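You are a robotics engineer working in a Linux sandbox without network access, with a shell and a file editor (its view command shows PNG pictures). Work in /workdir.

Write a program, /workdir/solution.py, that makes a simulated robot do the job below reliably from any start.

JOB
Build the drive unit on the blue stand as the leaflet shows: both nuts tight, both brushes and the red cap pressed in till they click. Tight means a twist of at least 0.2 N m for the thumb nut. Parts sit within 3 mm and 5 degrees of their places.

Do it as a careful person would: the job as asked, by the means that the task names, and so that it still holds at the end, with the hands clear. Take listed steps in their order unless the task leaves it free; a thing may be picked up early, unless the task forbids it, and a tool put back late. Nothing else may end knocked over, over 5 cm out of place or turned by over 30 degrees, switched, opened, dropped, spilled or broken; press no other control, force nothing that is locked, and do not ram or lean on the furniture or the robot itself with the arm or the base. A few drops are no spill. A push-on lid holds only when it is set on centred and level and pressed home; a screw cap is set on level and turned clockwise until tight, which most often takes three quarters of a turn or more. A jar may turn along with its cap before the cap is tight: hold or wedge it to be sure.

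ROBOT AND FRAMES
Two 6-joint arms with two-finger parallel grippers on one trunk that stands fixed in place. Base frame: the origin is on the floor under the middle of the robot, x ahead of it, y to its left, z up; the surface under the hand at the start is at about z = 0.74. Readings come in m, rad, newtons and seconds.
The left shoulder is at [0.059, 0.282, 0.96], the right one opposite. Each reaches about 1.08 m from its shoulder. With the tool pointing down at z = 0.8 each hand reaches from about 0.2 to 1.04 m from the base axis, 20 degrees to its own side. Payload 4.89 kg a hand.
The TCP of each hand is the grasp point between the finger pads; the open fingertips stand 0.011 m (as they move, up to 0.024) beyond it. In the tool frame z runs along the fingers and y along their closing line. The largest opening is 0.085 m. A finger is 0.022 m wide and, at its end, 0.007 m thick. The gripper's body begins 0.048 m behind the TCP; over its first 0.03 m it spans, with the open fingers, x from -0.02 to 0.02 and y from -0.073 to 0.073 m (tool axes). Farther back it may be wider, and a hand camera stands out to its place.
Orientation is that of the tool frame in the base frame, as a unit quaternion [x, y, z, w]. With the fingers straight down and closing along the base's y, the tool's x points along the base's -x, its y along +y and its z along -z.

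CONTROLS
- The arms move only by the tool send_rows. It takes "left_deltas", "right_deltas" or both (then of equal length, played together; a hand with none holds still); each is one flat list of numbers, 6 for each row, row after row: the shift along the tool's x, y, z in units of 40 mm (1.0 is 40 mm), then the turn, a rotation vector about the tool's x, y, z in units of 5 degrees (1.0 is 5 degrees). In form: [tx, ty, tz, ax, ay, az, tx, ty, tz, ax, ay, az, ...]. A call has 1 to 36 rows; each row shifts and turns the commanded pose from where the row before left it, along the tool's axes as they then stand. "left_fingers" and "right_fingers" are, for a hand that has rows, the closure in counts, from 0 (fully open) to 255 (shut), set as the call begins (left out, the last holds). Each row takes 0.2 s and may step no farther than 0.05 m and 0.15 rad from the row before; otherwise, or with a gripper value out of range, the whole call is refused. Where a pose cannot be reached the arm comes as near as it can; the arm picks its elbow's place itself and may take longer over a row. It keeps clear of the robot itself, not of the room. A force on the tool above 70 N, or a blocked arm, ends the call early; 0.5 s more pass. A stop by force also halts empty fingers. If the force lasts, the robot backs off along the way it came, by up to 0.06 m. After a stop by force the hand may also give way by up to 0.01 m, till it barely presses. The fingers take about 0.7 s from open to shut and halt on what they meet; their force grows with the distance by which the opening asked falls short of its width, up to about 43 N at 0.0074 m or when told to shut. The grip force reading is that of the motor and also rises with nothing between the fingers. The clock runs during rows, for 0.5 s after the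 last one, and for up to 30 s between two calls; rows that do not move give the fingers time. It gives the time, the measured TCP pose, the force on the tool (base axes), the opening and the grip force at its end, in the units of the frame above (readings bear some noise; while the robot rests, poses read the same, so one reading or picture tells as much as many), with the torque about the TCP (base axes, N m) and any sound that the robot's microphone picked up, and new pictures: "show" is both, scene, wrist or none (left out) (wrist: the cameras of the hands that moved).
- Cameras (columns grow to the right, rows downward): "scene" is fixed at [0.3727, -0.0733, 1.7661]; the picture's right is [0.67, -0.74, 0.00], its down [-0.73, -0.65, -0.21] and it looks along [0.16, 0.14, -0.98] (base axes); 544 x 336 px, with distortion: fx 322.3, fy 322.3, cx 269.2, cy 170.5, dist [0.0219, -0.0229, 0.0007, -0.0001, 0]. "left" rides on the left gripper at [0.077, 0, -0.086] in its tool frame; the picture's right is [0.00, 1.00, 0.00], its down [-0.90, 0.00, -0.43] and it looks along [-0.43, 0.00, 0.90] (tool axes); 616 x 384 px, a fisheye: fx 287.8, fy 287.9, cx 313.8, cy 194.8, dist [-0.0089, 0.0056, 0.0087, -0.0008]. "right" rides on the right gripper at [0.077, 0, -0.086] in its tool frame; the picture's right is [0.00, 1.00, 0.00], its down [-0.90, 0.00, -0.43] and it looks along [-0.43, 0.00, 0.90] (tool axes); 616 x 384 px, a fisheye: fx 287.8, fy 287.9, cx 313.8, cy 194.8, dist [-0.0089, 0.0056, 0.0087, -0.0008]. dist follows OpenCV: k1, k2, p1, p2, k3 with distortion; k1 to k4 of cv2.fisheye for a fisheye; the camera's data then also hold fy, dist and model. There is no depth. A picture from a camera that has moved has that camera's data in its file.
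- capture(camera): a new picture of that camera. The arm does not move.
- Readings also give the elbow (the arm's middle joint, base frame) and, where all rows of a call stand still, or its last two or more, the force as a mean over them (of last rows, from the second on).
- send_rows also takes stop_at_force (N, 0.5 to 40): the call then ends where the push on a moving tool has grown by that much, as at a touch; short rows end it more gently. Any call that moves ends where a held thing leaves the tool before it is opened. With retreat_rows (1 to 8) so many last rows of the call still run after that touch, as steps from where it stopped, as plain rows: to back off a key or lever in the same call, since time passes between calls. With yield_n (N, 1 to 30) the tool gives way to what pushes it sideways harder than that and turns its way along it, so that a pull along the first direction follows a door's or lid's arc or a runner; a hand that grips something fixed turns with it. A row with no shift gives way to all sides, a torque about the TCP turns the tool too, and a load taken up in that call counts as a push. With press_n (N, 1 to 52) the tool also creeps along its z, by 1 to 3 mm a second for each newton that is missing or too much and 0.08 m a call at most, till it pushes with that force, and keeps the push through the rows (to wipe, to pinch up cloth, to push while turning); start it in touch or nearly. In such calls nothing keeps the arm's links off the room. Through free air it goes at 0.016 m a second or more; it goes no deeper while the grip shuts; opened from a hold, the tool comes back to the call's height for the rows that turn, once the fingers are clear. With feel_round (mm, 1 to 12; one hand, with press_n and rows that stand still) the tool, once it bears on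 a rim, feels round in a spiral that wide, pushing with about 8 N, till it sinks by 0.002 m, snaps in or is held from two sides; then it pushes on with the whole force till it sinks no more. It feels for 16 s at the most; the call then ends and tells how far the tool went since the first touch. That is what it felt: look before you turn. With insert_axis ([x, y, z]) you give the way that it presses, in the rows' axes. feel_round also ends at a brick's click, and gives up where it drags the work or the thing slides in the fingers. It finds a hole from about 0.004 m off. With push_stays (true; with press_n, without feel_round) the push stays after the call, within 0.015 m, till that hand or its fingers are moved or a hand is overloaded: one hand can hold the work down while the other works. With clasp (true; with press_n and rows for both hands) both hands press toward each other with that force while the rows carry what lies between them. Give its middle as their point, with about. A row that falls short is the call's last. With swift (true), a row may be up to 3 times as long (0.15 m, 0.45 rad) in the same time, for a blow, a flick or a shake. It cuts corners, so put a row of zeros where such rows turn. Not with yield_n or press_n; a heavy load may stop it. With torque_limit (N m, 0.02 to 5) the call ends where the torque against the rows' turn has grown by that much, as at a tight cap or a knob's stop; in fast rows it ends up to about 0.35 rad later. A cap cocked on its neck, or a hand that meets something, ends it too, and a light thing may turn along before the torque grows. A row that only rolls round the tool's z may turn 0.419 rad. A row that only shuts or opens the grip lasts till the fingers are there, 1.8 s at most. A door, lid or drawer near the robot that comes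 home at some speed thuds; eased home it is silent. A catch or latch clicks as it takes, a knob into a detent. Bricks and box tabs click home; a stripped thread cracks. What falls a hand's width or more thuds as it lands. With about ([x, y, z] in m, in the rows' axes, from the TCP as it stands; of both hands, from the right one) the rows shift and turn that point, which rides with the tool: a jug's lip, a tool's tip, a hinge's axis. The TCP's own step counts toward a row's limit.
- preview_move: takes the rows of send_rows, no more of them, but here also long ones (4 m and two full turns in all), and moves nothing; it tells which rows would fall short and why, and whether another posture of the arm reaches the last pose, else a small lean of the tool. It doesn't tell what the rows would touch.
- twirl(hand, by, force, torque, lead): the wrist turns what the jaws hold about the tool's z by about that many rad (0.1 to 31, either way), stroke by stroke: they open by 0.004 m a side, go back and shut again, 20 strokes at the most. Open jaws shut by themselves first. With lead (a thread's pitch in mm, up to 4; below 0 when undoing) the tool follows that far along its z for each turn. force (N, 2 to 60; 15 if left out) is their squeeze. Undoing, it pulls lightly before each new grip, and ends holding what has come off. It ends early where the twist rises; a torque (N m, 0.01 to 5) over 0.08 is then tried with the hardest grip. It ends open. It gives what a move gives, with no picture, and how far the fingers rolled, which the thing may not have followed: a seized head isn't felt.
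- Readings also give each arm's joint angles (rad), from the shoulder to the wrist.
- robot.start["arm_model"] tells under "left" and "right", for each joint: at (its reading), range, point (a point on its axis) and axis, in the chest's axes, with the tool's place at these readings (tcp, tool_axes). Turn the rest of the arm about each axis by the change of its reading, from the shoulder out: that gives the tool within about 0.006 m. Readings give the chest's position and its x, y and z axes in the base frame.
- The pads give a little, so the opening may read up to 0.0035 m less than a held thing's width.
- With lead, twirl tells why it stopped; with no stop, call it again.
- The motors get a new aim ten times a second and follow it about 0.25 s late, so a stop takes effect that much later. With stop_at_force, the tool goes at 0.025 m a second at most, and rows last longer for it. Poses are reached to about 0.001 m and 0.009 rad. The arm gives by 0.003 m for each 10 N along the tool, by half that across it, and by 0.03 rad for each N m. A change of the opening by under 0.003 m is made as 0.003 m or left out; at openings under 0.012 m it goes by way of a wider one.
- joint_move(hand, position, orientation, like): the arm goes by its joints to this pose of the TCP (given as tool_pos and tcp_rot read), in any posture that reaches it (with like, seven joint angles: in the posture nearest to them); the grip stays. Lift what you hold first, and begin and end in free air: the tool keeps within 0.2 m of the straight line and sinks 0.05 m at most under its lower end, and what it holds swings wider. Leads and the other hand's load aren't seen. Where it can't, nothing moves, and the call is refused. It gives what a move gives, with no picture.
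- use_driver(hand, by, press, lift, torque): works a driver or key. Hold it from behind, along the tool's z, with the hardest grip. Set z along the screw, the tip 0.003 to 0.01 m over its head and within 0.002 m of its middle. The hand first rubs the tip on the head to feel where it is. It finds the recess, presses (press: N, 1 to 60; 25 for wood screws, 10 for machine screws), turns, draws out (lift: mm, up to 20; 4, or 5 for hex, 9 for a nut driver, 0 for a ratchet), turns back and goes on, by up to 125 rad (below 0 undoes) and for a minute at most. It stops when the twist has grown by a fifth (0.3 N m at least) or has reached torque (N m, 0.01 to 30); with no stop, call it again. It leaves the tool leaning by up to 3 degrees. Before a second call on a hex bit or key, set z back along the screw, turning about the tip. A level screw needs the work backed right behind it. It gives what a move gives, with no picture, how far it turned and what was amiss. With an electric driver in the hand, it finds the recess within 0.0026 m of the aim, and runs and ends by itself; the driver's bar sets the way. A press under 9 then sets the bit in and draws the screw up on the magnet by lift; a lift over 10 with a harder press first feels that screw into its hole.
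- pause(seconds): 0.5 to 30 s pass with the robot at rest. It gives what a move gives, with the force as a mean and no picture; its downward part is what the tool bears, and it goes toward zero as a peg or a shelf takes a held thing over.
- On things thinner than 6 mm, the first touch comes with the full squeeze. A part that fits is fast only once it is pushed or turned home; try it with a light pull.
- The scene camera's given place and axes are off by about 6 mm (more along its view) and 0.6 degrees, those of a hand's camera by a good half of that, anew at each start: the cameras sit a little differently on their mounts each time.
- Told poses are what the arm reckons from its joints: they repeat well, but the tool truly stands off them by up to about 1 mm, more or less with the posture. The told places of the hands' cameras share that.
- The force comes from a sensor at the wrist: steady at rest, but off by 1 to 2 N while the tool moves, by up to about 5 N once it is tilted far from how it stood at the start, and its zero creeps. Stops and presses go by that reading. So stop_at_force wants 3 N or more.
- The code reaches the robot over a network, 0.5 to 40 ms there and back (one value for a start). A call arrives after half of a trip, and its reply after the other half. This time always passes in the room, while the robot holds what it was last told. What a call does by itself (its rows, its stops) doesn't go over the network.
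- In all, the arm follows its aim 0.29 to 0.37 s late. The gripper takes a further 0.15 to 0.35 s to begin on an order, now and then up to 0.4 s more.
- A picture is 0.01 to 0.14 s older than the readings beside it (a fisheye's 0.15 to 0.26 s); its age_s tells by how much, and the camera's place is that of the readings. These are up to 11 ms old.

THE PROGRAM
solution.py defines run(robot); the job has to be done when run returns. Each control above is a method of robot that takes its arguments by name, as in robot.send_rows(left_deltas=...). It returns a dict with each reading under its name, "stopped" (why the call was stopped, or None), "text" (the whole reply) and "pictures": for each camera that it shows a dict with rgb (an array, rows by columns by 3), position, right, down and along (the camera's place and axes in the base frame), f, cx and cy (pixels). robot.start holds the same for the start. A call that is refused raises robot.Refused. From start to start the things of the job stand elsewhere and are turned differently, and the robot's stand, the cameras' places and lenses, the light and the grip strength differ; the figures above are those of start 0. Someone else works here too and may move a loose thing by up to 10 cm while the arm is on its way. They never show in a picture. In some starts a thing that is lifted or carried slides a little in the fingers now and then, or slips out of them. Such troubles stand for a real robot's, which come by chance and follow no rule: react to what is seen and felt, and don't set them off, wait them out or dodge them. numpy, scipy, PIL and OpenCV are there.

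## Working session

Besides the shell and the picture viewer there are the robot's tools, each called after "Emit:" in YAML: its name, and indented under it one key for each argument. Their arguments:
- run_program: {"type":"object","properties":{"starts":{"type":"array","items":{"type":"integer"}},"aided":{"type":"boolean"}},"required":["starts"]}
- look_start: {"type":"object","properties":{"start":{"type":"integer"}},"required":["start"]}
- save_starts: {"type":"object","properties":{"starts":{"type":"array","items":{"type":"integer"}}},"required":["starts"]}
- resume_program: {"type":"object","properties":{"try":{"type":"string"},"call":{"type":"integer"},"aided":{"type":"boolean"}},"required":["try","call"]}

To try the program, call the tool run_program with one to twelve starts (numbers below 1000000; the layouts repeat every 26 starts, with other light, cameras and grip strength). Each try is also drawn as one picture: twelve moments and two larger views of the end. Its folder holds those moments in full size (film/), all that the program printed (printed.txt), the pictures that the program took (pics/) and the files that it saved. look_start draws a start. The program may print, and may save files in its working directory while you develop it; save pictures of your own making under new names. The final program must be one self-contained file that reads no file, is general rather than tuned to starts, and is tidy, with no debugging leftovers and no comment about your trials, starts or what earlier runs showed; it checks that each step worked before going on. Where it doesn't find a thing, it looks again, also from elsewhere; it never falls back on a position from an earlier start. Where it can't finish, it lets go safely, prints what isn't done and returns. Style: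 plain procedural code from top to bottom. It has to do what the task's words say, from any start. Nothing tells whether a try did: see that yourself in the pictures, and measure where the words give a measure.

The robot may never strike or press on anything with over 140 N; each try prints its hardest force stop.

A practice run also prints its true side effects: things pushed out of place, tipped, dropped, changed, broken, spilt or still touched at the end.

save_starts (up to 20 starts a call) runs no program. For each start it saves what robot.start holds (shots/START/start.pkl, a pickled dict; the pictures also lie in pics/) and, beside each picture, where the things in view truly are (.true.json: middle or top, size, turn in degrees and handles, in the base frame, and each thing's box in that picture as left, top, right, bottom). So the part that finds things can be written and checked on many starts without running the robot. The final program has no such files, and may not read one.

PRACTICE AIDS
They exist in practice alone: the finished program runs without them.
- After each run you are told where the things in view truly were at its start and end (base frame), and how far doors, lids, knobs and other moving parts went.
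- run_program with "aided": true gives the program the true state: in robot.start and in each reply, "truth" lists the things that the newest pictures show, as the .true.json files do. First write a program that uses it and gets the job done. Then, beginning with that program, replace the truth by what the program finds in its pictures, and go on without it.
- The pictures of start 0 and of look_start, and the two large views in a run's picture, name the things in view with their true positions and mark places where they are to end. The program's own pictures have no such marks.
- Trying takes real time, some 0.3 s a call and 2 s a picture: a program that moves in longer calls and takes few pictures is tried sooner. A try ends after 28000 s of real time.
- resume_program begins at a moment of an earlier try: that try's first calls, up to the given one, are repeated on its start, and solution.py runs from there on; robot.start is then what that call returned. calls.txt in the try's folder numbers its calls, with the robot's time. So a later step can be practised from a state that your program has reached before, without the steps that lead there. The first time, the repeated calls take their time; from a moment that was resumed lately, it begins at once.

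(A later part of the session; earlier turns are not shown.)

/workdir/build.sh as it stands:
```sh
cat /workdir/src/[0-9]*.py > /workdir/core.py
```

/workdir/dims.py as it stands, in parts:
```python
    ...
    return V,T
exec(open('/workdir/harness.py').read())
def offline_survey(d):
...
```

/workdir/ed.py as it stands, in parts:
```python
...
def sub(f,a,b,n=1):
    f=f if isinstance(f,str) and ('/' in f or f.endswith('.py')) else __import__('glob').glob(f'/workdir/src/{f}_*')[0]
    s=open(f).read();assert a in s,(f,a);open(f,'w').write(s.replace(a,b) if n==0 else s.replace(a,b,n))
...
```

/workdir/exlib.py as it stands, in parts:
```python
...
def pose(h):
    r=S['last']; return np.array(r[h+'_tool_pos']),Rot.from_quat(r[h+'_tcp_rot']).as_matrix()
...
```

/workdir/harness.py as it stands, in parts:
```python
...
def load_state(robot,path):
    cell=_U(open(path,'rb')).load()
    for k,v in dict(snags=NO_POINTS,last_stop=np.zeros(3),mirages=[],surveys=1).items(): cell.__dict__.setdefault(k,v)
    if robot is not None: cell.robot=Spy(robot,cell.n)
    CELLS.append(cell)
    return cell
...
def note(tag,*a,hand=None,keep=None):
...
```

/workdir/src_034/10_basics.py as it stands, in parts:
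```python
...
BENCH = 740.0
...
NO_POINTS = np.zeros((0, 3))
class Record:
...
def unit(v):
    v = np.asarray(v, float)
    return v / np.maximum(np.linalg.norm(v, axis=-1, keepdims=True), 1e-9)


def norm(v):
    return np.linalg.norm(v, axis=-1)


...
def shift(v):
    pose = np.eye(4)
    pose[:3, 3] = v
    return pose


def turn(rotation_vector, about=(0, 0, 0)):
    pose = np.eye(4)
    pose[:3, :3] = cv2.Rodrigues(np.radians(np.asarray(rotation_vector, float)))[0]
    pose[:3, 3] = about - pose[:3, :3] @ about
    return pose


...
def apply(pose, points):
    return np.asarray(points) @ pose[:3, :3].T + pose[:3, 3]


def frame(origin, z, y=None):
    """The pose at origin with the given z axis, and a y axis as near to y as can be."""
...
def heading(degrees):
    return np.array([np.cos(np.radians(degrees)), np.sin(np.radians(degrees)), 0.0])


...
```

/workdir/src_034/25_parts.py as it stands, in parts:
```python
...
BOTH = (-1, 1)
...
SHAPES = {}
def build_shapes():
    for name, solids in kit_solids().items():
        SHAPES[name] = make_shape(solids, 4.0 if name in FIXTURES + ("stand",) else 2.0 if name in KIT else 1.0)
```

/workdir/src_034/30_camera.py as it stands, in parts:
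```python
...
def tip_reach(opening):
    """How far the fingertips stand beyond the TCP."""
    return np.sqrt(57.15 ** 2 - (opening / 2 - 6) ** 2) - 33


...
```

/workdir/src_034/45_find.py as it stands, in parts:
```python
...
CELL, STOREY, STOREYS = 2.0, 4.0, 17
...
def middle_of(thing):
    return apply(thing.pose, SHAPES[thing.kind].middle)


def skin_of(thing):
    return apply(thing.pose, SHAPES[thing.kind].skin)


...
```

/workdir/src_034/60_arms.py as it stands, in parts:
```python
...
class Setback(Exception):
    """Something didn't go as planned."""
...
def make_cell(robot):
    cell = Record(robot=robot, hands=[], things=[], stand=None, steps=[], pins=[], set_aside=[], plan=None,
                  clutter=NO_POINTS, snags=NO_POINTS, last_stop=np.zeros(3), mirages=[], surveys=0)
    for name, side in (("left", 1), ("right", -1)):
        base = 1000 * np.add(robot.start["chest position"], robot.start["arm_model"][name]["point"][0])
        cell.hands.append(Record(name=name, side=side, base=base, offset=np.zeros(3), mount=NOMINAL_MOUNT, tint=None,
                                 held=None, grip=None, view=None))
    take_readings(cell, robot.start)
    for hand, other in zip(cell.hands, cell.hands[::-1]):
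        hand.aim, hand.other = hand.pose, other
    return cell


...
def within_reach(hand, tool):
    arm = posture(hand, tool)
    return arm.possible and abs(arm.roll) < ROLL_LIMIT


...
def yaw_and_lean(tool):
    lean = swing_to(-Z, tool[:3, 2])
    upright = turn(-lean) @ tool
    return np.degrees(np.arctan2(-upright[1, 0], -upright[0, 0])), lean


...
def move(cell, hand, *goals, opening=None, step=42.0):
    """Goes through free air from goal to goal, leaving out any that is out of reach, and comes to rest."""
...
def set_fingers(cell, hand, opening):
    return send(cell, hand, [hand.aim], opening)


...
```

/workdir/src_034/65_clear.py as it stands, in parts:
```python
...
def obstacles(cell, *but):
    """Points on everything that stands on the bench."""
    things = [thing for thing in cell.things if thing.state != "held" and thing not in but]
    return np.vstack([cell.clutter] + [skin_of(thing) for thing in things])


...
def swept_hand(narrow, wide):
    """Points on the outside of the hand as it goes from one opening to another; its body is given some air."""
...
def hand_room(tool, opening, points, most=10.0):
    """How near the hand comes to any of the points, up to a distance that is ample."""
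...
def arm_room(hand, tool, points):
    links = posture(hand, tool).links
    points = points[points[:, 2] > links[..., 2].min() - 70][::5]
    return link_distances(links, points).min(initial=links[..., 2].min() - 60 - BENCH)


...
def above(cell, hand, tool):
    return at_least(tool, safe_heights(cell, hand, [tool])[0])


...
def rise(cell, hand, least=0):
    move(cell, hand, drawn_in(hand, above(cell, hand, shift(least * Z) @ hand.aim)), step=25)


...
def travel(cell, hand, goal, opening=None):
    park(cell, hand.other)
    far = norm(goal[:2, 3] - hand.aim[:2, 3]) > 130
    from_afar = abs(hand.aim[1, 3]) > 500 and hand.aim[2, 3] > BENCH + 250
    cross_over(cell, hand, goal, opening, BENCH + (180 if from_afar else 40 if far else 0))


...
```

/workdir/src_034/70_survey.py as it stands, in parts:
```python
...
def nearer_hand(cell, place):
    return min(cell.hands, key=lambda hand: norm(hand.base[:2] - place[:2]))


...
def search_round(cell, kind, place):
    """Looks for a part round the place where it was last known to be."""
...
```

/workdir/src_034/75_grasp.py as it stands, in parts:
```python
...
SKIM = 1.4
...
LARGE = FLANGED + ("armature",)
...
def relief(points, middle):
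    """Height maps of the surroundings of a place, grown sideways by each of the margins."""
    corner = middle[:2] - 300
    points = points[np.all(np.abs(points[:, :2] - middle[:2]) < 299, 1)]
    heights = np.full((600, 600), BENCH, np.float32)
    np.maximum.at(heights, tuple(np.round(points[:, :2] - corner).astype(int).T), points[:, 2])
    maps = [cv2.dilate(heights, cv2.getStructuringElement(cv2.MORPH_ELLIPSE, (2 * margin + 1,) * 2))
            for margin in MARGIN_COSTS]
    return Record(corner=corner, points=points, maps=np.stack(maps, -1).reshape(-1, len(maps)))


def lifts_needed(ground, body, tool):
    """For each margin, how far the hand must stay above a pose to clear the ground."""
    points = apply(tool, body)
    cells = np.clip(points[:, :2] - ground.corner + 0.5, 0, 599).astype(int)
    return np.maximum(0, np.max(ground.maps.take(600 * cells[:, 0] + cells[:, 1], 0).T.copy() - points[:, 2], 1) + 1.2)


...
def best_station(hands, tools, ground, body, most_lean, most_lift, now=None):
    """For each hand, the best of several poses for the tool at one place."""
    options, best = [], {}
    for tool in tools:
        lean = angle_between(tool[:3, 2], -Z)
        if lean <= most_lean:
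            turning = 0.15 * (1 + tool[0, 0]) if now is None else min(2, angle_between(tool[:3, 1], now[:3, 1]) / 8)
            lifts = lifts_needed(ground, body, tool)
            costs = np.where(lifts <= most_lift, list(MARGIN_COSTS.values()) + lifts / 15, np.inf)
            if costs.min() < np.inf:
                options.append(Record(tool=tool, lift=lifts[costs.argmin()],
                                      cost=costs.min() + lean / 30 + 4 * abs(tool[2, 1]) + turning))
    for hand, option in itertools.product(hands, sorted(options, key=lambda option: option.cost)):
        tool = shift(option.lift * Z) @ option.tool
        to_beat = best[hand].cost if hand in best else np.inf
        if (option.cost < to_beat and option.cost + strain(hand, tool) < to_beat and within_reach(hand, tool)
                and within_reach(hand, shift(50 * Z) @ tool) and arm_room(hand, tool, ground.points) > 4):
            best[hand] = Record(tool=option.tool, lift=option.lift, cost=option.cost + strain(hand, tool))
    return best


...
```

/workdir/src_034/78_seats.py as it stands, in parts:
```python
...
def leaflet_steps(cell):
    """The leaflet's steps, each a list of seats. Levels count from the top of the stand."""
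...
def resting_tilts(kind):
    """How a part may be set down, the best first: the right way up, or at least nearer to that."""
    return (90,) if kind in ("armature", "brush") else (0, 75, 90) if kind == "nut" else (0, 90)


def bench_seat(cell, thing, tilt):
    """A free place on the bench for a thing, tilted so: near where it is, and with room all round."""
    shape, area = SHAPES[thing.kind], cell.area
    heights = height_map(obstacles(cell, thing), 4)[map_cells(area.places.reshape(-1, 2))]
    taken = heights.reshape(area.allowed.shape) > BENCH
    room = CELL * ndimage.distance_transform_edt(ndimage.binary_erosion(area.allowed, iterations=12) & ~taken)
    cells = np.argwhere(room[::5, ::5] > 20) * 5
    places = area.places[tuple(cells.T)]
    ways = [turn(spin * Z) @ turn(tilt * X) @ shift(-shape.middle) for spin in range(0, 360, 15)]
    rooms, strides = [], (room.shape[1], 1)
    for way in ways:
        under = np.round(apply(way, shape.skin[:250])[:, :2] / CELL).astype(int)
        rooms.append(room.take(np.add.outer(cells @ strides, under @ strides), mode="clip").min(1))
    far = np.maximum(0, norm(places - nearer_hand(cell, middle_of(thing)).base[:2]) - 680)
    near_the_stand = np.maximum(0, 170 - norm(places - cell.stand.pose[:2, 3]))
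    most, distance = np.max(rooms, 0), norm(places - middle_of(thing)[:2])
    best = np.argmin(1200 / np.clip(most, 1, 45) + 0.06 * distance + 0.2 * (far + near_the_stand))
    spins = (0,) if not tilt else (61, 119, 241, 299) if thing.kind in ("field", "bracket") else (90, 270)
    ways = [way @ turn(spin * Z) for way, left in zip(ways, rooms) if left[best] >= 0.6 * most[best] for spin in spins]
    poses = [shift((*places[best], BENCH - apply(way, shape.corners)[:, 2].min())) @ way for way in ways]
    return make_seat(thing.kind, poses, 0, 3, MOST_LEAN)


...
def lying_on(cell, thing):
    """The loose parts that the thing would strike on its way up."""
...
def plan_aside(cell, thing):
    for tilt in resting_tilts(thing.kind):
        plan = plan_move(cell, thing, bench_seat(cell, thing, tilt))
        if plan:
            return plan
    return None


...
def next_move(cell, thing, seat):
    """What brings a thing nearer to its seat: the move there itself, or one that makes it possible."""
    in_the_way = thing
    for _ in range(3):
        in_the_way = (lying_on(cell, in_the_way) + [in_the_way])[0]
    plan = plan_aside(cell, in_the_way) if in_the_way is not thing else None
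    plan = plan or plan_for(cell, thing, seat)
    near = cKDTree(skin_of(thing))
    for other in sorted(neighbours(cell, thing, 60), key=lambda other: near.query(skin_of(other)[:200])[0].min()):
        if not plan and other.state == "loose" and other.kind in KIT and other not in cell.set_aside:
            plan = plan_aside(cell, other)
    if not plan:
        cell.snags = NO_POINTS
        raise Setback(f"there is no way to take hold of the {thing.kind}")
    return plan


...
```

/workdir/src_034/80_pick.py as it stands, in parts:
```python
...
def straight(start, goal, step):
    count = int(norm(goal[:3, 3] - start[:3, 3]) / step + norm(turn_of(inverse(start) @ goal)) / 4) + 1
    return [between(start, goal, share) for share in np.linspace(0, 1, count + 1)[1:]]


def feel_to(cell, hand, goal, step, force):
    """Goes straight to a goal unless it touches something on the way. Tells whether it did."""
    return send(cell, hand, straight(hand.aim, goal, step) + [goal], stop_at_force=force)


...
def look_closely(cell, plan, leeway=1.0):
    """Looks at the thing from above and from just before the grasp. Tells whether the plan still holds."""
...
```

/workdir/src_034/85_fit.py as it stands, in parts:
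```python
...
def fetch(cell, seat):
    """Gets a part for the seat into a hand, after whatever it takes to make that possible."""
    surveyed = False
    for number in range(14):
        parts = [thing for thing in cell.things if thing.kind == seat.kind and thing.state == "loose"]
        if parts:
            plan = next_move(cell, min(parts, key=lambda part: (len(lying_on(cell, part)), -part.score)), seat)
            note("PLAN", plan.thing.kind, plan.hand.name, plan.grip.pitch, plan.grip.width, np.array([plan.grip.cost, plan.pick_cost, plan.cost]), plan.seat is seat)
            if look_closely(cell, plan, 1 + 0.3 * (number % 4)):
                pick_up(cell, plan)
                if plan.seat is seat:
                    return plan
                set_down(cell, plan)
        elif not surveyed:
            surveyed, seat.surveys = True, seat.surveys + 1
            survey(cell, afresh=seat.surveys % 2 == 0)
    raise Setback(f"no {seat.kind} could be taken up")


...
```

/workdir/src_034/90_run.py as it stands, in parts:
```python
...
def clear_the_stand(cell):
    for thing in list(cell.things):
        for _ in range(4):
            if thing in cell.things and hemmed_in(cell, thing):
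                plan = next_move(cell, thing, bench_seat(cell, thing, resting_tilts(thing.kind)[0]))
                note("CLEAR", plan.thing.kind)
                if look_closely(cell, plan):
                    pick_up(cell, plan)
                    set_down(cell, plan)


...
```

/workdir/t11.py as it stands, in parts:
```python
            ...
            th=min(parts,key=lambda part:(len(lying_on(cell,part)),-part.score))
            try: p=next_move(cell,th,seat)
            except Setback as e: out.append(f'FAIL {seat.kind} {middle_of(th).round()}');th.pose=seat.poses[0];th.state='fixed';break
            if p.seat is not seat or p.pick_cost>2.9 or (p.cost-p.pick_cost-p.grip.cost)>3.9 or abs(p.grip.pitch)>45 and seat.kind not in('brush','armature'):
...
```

```bash
cd /workdir && cat > src/81_push.py <<'E'
# ---------------------------------------------------------------- freeing a part that can't be gripped

def ways_into_the_open(cell, thing, walls):
    """Level shifts that take a part past all walls to a roomier place on the bench, the best first."""
    middle, radius, area = middle_of(thing), SHAPES[thing.kind].radius, cell.area
    beside, round_about = cKDTree(walls), cKDTree(walls[:, :2])
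    inland = cKDTree(area.places[ndimage.binary_erosion(area.allowed, iterations=25)])
    least, options = min(beside.query(middle)[0], radius) - 1.5, []
    for angle, length in itertools.product(range(0, 360, 15), range(30, 130, 15)):
        path = middle + np.outer(np.arange(0, length + 1, 5), heading(angle))
        if beside.query(path)[0].min() > least and inland.query(path[-1, :2])[0] < CELL:
            options.append((length / 8 - min(round_about.query(path[-1, :2])[0], radius + 30), angle, length))
    return [length * heading(angle) for _, angle, length in sorted(options)]


def plan_push(cell, thing):
    """A hand and four poses for its shut fingers: down beside a part, along the bench with it, and back up."""
    part, others, middle = skin_of(thing), obstacles(cell, thing), middle_of(thing)
    floor, ground, body = part[:, 2].min() + SKIM, relief(others, middle), swept_hand(0, 0)
    walls = others[others[:, 2] > floor]
    near = walls[norm(walls - middle) < 330]
    for way, lean, aside, side in itertools.product(ways_into_the_open(cell, thing, walls), (0, -25, 25, -45, 45),
                                                    (0, -7, 7), BOTH):
        along, lower = unit(way), 11 * np.sin(np.radians(lean))
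        tips = middle + (np.min((part - middle) @ along) - 17) * along + (aside + lower) * np.cross(Z, along)
        start = (shift((*tips[:2], floor + abs(lower))) @ turn(lean * along) @ frame((0, 0, 0), -Z, side * along)
                 @ shift(-tip_reach(0) * Z))
        tools = [start @ shift(-50 * Z), start, shift(way) @ start, shift(way) @ start @ shift(-50 * Z)]
        path = (tool for a, b in zip(tools, tools[1:]) for tool in straight(a, b, 12))
        if (hand_room(start, 0, near) > 2.5 and hand_room(start, 0, part) > 2.5
                and not any(lifts_needed(ground, body, tool)[-1] for tool in tools[::3])
                and all(hand_room(tool, 0, near) > 2.5 for tool in path)):
            for hand in (nearer_hand(cell, middle), nearer_hand(cell, middle).other):
                if all(within_reach(hand, tool) and arm_room(hand, tool, walls) > 8 for tool in tools):
                    return hand, tools
    raise Setback(f"there is no way to take hold of the {thing.kind}")


def work_free(cell, thing):
    """Looks again for a part that there is no way to grip. If it was found there before, pushes it out first."""
    place, cell.snags = middle_of(thing), NO_POINTS
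    seen_before, cell.tight_spot = norm(place - cell.tight_spot) < 8, place
    if seen_before:
        hand, tools = plan_push(cell, thing)
        travel(cell, hand, above(cell, hand, tools[0]))
        set_fingers(cell, hand, 0)
        move(cell, hand, tools[0])
        if not feel_to(cell, hand, tools[1], 5, 5) or norm((hand.pose - tools[1])[:3, 3]) < 2:
            feel_to(cell, hand, tools[2], 5, 10 if thing.kind in LARGE else 6)
        note("pushed", thing.kind, place - cell.stand.pose[:3, 3], (tools[2] - tools[1])[:3, 3], (hand.pose - tools[1])[:3, 3], hand=hand)
        place = place + (hand.pose - tools[1])[:3, 3]
        move(cell, hand, hand.aim @ shift(-50 * Z), step=12)
        rise(cell, hand)
    cell.things.remove(thing)
    search_round(cell, thing.kind, place)


E
python3 - <<'E'
from ed import *
sub(60,"last_stop=np.zeros(3), mirages=[], surveys=0)","last_stop=np.zeros(3), tight_spot=np.zeros(3), mirages=[],\n                  surveys=0)")
sub(75,'''    points = points[np.all(np.abs(points[:, :2] - middle[:2]) < 299, 1)]
    heights = np.full((600, 600), BENCH, np.float32)
    np.maximum.at(heights, tuple(np.round(points[:, :2] - corner).astype(int).T), points[:, 2])
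''','''    near = points[np.all(np.abs(points[:, :2] - middle[:2]) < 299, 1)]
    heights = np.full((600, 600), BENCH, np.float32)
    np.maximum.at(heights, tuple(np.round(near[:, :2] - corner).astype(int).T), near[:, 2])
''')
sub(75,"    return Record(corner=corner, points=points, maps=np.stack(maps, -1).reshape(-1, len(maps)))","    return Record(corner=corner, tall=points[points[:, 2] > BENCH + 15], maps=np.stack(maps, -1).reshape(-1, len(maps)))")
sub(75,"arm_room(hand, tool, ground.points) > 4","arm_room(hand, tool, ground.tall) > 4")
sub(78,'''    if not plan:
        cell.snags = NO_POINTS
        raise Setback(f"there is no way to take hold of the {thing.kind}")
    return plan
''','''    return plan
''')
sub(78,"the move there itself, or one that makes it possible.","the move there itself, one that makes it possible, or None.")
sub(78,'(0, 75, 90) if kind == "nut" else (0, 90)','(0, 75, 90) if kind in ("nut", "fan", "bracket") else (0, 90)')
sub(78,'''    spins = (0,) if not tilt else (61, 119, 241, 299) if thing.kind in ("field", "bracket") else (90, 270)
''','''    spins = (90, 270) if tilt else (0,)
    if tilt and thing.kind in ("field", "bracket"):
        spins = (61, 119, 241, 299) if tilt == 90 else (0, 180)
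''')
sub(85,'''            plan = next_move(cell, min(parts, key=lambda part: (len(lying_on(cell, part)), -part.score)), seat)
            note("PLAN", plan.thing.kind, plan.hand.name, plan.grip.pitch, plan.grip.width, np.array([plan.grip.cost, plan.pick_cost, plan.cost]), plan.seat is seat)
            if look_closely(''','''            part = min(parts, key=lambda part: (len(lying_on(cell, part)), -part.score))
            plan = next_move(cell, part, seat)
            note("PLAN", *((plan.thing.kind, plan.hand.name, plan.grip.pitch, plan.grip.width, np.array([plan.grip.cost, plan.pick_cost, plan.cost]), plan.seat is seat) if plan else (part.kind, "NONE", middle_of(part))))
            if not plan:
                work_free(cell, part)
            elif look_closely(''')
sub(90,'''                note("CLEAR", plan.thing.kind)
                if look_closely(cell, plan):''','''                note("CLEAR", plan and plan.thing.kind)
                if plan and look_closely(cell, plan):''')
sub('harness.py',"last_stop=np.zeros(3),","last_stop=np.zeros(3),tight_spot=np.zeros(3),")
sub('t22.py',"""            try: p=next_move(cell,th,seat)
            except Setback: s+='FAIL';break""","""            p=next_move(cell,th,seat)
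            if not p: s+='FAIL';break""")
sub('t11.py',"""            try: p=next_move(cell,th,seat)
            except Setback as e: out""","""            p=next_move(cell,th,seat)
            if not p: out""")
E
cat > t27.py <<'E'
from dims import *
import sys
build_shapes();rng=np.random.default_rng(1)
C=[('washer',-20,34,0),('washer',19,-41,0),('brush',-22,38,90),('brush',-4,-47,90),('brush',39,-50,90),('collar',33,41,90),('collar',-6,37,90),('collar',-4,43,0),('cap',18,35,0),('long sleeve',1,-47,90),('short sleeve',3,-31,0),('nut',-23,-37,180),('long sleeve',0,62,90)]
for kind,x,y,tilt in C[int(sys.argv[1])::2]:
    cell=load_state(None,f'cells/{rng.choice([0,1,20])}.pkl');cell.steps=leaflet_steps(cell);cell.set_aside=[]
    for seat in sum(cell.steps,[]):
        th=[t for t in cell.things if t.kind==seat.kind and t.state=='loose'][0]
        if seat.kind==kind: break
        th.pose=seat.poses[0];th.state='fixed'
    way=turn(rng.uniform(80,100)*Z)@turn(tilt*X)@shift(-SHAPES[kind].middle)
    th.pose=shift(cell.stand.pose[:3,3]+(x,y,5.6*(abs(y)<56)-apply(way,SHAPES[kind].corners)[:,2].min()))@way;t=time.time()
    try:
        h,T=plan_push(cell,th);w=(T[2]-T[1])[:3,3];t=time.time()-t
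        th.pose=shift(w)@th.pose;m=middle_of(th)-cell.stand.pose[:3,3]
        if (abs(m[:2])>57).any() and abs(y)<56: th.pose=shift(-5.6*Z)@th.pose
        p=next_move(cell,th,seat)
        print(kind,x,y,h.name,w.round(),yaw_and_lean(T[1])[1].round(),'tip',(apply(T[1],tip_reach(0)*Z)-cell.stand.pose[:3,3]).round(),f'{t:.1f}s','then',p and round(p.pick_cost,1),flush=True)
    except Setback as e: print(kind,x,y,'FAIL',f'{time.time()-t:.1f}s',flush=True)
E
sh build.sh; (python3 t27.py 0 & python3 t27.py 1; wait)
```

```text
washer 19 -41 left [ 58. -16.   0.] [ 43. -12.   0.] tip [ -6. -34.  15.] 2.3s then 0.5
washer -20 34 left [105.   0.   0.] [-45.  -0.   0.] tip [-46.  33.  15.] 4.2s then 1.0
brush -4 -47 left [-90.   0.   0.] [25. -0.  0.] tip [ 31. -42.  12.] 0.2s then 1.5
brush -22 38 left [101.  27.   0.] [-24.  -6.   0.] tip [-55.  31.  12.] 1.5s then 0.0
brush 39 -50 right [-39. -22.   0.] [22. 13. -0.] tip [ 67. -28.  12.] 0.2s then None
collar 33 41 left [116.  31.   0.] [-43. -12.   0.] tip [ 8. 33. 15.] 7.8s then 0.5
collar -6 37 left [-90.   0.   0.] [-45.   0.   0.] tip [19. 36. 15.] 2.7s then 1.5
collar -4 43 left [-58.  16.   0.] [-43.  12.   0.] tip [21. 36. 15.] 1.7s then 0.5
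cap 18 35 left [75.  0.  0.] [-45.  -0.   0.] tip [-7. 34. 15.] 3.7s then 0.5
long sleeve 1 -47 left [-58. -16.   0.] [24.  6. -0.] tip [ 35. -40.  12.] 0.8s then 1.0
short sleeve 3 -31 FAIL 10.0s
nut -23 -37 right [-75.   0.   0.] [25. -0.  0.] tip [  6. -39.  12.] 1.4s then 1.5
long sleeve 0 62 left [-105.    0.    0.] [-25.   0.   0.] tip [34. 64.  6.] 3.3s then 0.5
```

```bash
cd /workdir; ls; sh build.sh; wc -l core.py; python3 strip.py; wc -l final.py
```

```text
__pycache__
all11.sh
blk.sh
body.py
body_parts.py
build.sh
cache.pkl
cam.py
cells
chaos.py
cols.npy
core.py
dev.py
dims.py
e.py
ed.py
ex_reach.py
exlib.py
final.py
full.py
harness.py
mk.sh
par26.sh
pics
rep.sh
runs
s20_78.pkl
shots
solution.py
src
src_029
src_034
st1.py
start0
strip.py
t1.py
t10.py
t11.py
t12.py
t13.py
t14.py
t15.py
t16.py
t17.py
t18.py
t19.py
t2.py
t20.py
t21.py
t22.py
t23.py
t24.py
t25.py
t26.py
t27.py
t3.py
t4.py
t5.py
t5b.py
t6.py
t7.py
t8.py
t9.py
tools_view.py
truth.py
view
vv.py
2337 core.py
unused globals {'run'}
2310 lines; long: []
2309 final.py
```

```bash
cd /workdir; (time python3 t22.py bracket fan) > /tmp/t22.log 2>&1 &
cd /workdir; cat src/80_pick.py src/81_push.py
```

```text
# ---------------------------------------------------------------- picking up

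def straight(start, goal, step):
    count = int(norm(goal[:3, 3] - start[:3, 3]) / step + norm(turn_of(inverse(start) @ goal)) / 4) + 1
    return [between(start, goal, share) for share in np.linspace(0, 1, count + 1)[1:]]


def feel_to(cell, hand, goal, step, force):
    """Goes straight to a goal unless it touches something on the way. Tells whether it did."""
    return send(cell, hand, straight(hand.aim, goal, step) + [goal], stop_at_force=force)


def seen_again(thing, views, known):
    """The thing as new pictures show it, if it has at most rolled a little or fallen over."""
    shape = SHAPES[thing.kind]
    seen = examine(thing.kind, [thing.pose], views, known)
    if seen.score < 0.8:
        distances = (4, 8.5, 14, 20) if shape.radius > 35 and seen.score < 0.6 else (4, 8.5)
        moves = [distance * heading(way + 4 * distance) for distance in distances for way in range(0, 360, 45)]
        seen = examine(thing.kind, [seen.pose] + [shift(way) @ thing.pose for way in moves], views, known)
    if seen.score < 0.8 and shape.radius < 17:
        poses = [shift(middle_of(seen)) @ way @ shift(-shape.middle)
                 for ways in resting_ways([0, 90, 180], step=30) for way in ways]
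        fallen = examine(thing.kind, poses, views, known)
        seen = examine(thing.kind, [seen.pose, shift(middle_of(fallen) - middle_of(thing)) @ thing.pose], views, known)
        if fallen.score > seen.score + 0.04 * (fallen.pose[2, 2] < seen.pose[2, 2]):
            seen = fallen
    return seen


def near_alike(seen, thing, leeway):
    """Turns what was seen to the most like of its equal poses, and tells whether it then agrees with the thing."""
    seen.pose = max(alike(seen.kind, seen.pose, True), key=lambda pose: np.sum(pose[:3, :3] * thing.pose[:3, :3]))
    if seen.kind not in FLANGED:
        seen.pose = frame(seen.pose[:3, 3], seen.pose[:3, 2], (seen if seen.kind == "fan" else thing).pose[:3, 1])
    moved, turned = norm(middle_of(seen) - middle_of(thing)), norm(turn_of(seen.pose @ inverse(thing.pose)))
    return moved < 2.5 * leeway and turned < 5 * leeway


def neighbours_nudged(cell, plan, views):
    """Notes anew where the things beside the grasp are, if any has been nudged, and tells whether so."""
    nudged = False
    for other in things_near(neighbours(cell, plan.thing), plan.pick[:3, 3], 30):
        known = [thing for thing in cell.things if thing is not other]
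        score = likeness(other.kind, other.pose, views, neighbours(cell, other)) if other.state == "loose" else 1
        if score < 0.55:
            seen = seen_again(other, views, known)
            note("neighbour", other.kind, score, seen.score, middle_of(seen) - middle_of(other))
            if seen.score > max(0.55, score + 0.16):
                other.pose, nudged = seen.pose, True
    return nudged


def look_closely(cell, plan, leeway=1.0):
    """Looks at the thing from above and from just before the grasp. Tells whether the plan still holds."""
    hand, thing = plan.hand, plan.thing
    known = [other for other in cell.things if other is not thing]
    over = viewpoint(middle_of(thing), 180, yaw_and_lean(plan.pick)[0])
    views = [look_from(cell, hand, over @ shift(70 * side * Y), plan.grip.width + GAP) for side in BOTH]
    seen = seen_again(thing, views, known)
    if seen.score > 0.45 and near_alike(seen, thing, leeway) and not neighbours_nudged(cell, plan, views):
        travel(cell, hand, plan.pick @ shift(-28 * Z))
        views.append(look(cell, hand))
        seen = examine(thing.kind, [seen.pose], views, known)
    last = likeness(thing.kind, seen.pose, views[-1:], neighbours(cell, thing))
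    note("closely", middle_of(seen) - middle_of(thing), seen.score, last, keep=(thing.kind, views[-1], seen.pose))
    if seen.score < 0.5 or last < 0.3:
        cell.things.remove(thing)
        cell.mirages.append(middle_of(thing))
        search_round(cell, thing.kind, middle_of(thing))
        return False
    holds = near_alike(seen, thing, leeway) and len(views) > 2
    plan.pick = seen.pose @ inverse(thing.pose) @ plan.pick
    thing.pose, thing.score = seen.pose, seen.score
    return holds


def snagged(cell, plan):
    """Where the fingers are stopped a second time, something is taken to lie under their tips."""
    hand = plan.hand
    tips = [(x, side * (hand.opening / 2 + 3), tip_reach(hand.opening)) for x in (-8, 0, 8) for side in BOTH]
    if norm(cell.last_stop - hand.pose[:3, 3]) < 20:
        cell.snags = np.vstack([cell.snags, apply(hand.pose, tips)])
    cell.last_stop = hand.pose[:3, 3]
    send(cell, hand, straight(hand.aim, plan.pick @ shift(-22 * Z), 8))
    return Setback(f"the fingers met something on their way to the {plan.thing.kind}")


def centred(grip, pads):
    """A grip as it is once the pads have closed on the part and squared it."""
    axis = grip[:3, 2]
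    return shift(-pads[1] * Y) @ turn(swing_to(axis, axis * (1, 0, 1)), pads) @ grip


def way_up(cell, plan):
    """The first step of a lift: a little up, and far enough outward to go on up without catching the unit."""
    hand, middle = plan.hand, cell.stand.pose[:3, 3]
    ground = relief(np.vstack([skin_of(thing) for thing in unit_so_far(cell)]), middle)
    body = np.vstack([swept_hand(plan.grip.width, plan.grip.width), apply(hand.grip, SHAPES[plan.thing.kind].skin)])
    outward = unit((middle_of(plan.thing) - middle) * (1, 1, 0))
    tools = [shift(25 * Z + distance * outward) @ hand.aim for distance in range(0, 45, 3)]
    return drawn_in(hand, min(tools, key=lambda tool: lifts_needed(ground, body, tool)[-1]))


def pick_up(cell, plan):
    hand, thing, grip, cell.plan = plan.hand, plan.thing, plan.grip, plan
    settle(cell, hand, plan.pick @ shift(-22 * Z), back=-plan.pick[:3, 2])
    if feel_to(cell, hand, plan.pick, 5, 6) and norm(hand.pose[:3, 3] - plan.pick[:3, 3]) > 2:
        raise snagged(cell, plan)
    if grip.grazing:
        feel_to(cell, hand, shift(-3.5 * Z) @ plan.pick, 1, 3.5)
    set_fingers(cell, hand, 0)
    note("grasp", hand=hand)
    if abs(hand.opening - grip.width) > 2.5:
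        set_fingers(cell, hand, max(hand.opening, grip.width) + GAP)
        raise Setback(f"the fingers missed the {thing.kind}")
    miss, cell.snags = inverse(hand.pose) @ plan.pick, NO_POINTS
    hand.held, hand.grip, thing.state = thing, centred(miss @ grip.pose, apply(miss, grip.pads)), "held"
    lifted = way_up(cell, plan)
    move(cell, hand, lifted, drawn_in(hand, shift((105 if grip.droop else 0) * Z) @ lifted), step=10)
    if grip.droop:
        hand.grip = seen_grip(cell, plan, [look(cell, hand)])[0]


# ---------------------------------------------------------------- freeing a part that can't be gripped

def ways_into_the_open(cell, thing, walls):
    """Level shifts that take a part past all walls to a roomier place on the bench, the best first."""
    middle, radius, area = middle_of(thing), SHAPES[thing.kind].radius, cell.area
    beside, round_about = cKDTree(walls), cKDTree(walls[:, :2])
    inland = cKDTree(area.places[ndimage.binary_erosion(area.allowed, iterations=25)])
    least, options = min(beside.query(middle)[0], radius) - 1.5, []
    for angle, length in itertools.product(range(0, 360, 15), range(30, 130, 15)):
        path = middle + np.outer(np.arange(0, length + 1, 5), heading(angle))
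        if beside.query(path)[0].min() > least and inland.query(path[-1, :2])[0] < CELL:
            options.append((length / 8 - min(round_about.query(path[-1, :2])[0], radius + 30), angle, length))
    return [length * heading(angle) for _, angle, length in sorted(options)]


def plan_push(cell, thing):
    """A hand and four poses for its shut fingers: down beside a part, along the bench with it, and back up."""
    part, others, middle = skin_of(thing), obstacles(cell, thing), middle_of(thing)
    floor, ground, body = part[:, 2].min() + SKIM, relief(others, middle), swept_hand(0, 0)
    walls = others[others[:, 2] > floor]
    near = walls[norm(walls - middle) < 330]
    for way, lean, aside, side in itertools.product(ways_into_the_open(cell, thing, walls), (0, -25, 25, -45, 45),
                                                    (0, -7, 7), BOTH):
        along, lower = unit(way), 11 * np.sin(np.radians(lean))
        tips = middle + (np.min((part - middle) @ along) - 17) * along + (aside + lower) * np.cross(Z, along)
        start = (shift((*tips[:2], floor + abs(lower))) @ turn(lean * along) @ frame((0, 0, 0), -Z, side * along)
                 @ shift(-tip_reach(0) * Z))
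        tools = [start @ shift(-50 * Z), start, shift(way) @ start, shift(way) @ start @ shift(-50 * Z)]
        path = (tool for a, b in zip(tools, tools[1:]) for tool in straight(a, b, 12))
        if (hand_room(start, 0, near) > 2.5 and hand_room(start, 0, part) > 2.5
                and not any(lifts_needed(ground, body, tool)[-1] for tool in tools[::3])
                and all(hand_room(tool, 0, near) > 2.5 for tool in path)):
            for hand in (nearer_hand(cell, middle), nearer_hand(cell, middle).other):
                if all(within_reach(hand, tool) and arm_room(hand, tool, walls) > 8 for tool in tools):
                    return hand, tools
    raise Setback(f"there is no way to take hold of the {thing.kind}")


def work_free(cell, thing):
    """Looks again for a part that there is no way to grip. If it was found there before, pushes it out first."""
    place, cell.snags = middle_of(thing), NO_POINTS
    seen_before, cell.tight_spot = norm(place - cell.tight_spot) < 8, place
    if seen_before:
        hand, tools = plan_push(cell, thing)
        travel(cell, hand, above(cell, hand, tools[0]))
        set_fingers(cell, hand, 0)
        move(cell, hand, tools[0])
        if not feel_to(cell, hand, tools[1], 5, 5) or norm((hand.pose - tools[1])[:3, 3]) < 2:
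            feel_to(cell, hand, tools[2], 5, 10 if thing.kind in LARGE else 6)
        note("pushed", thing.kind, place - cell.stand.pose[:3, 3], (tools[2] - tools[1])[:3, 3], (hand.pose - tools[1])[:3, 3], hand=hand)
        place = place + (hand.pose - tools[1])[:3, 3]
        move(cell, hand, hand.aim @ shift(-50 * Z), step=12)
        rise(cell, hand)
    cell.things.remove(thing)
    search_round(cell, thing.kind, place)
```

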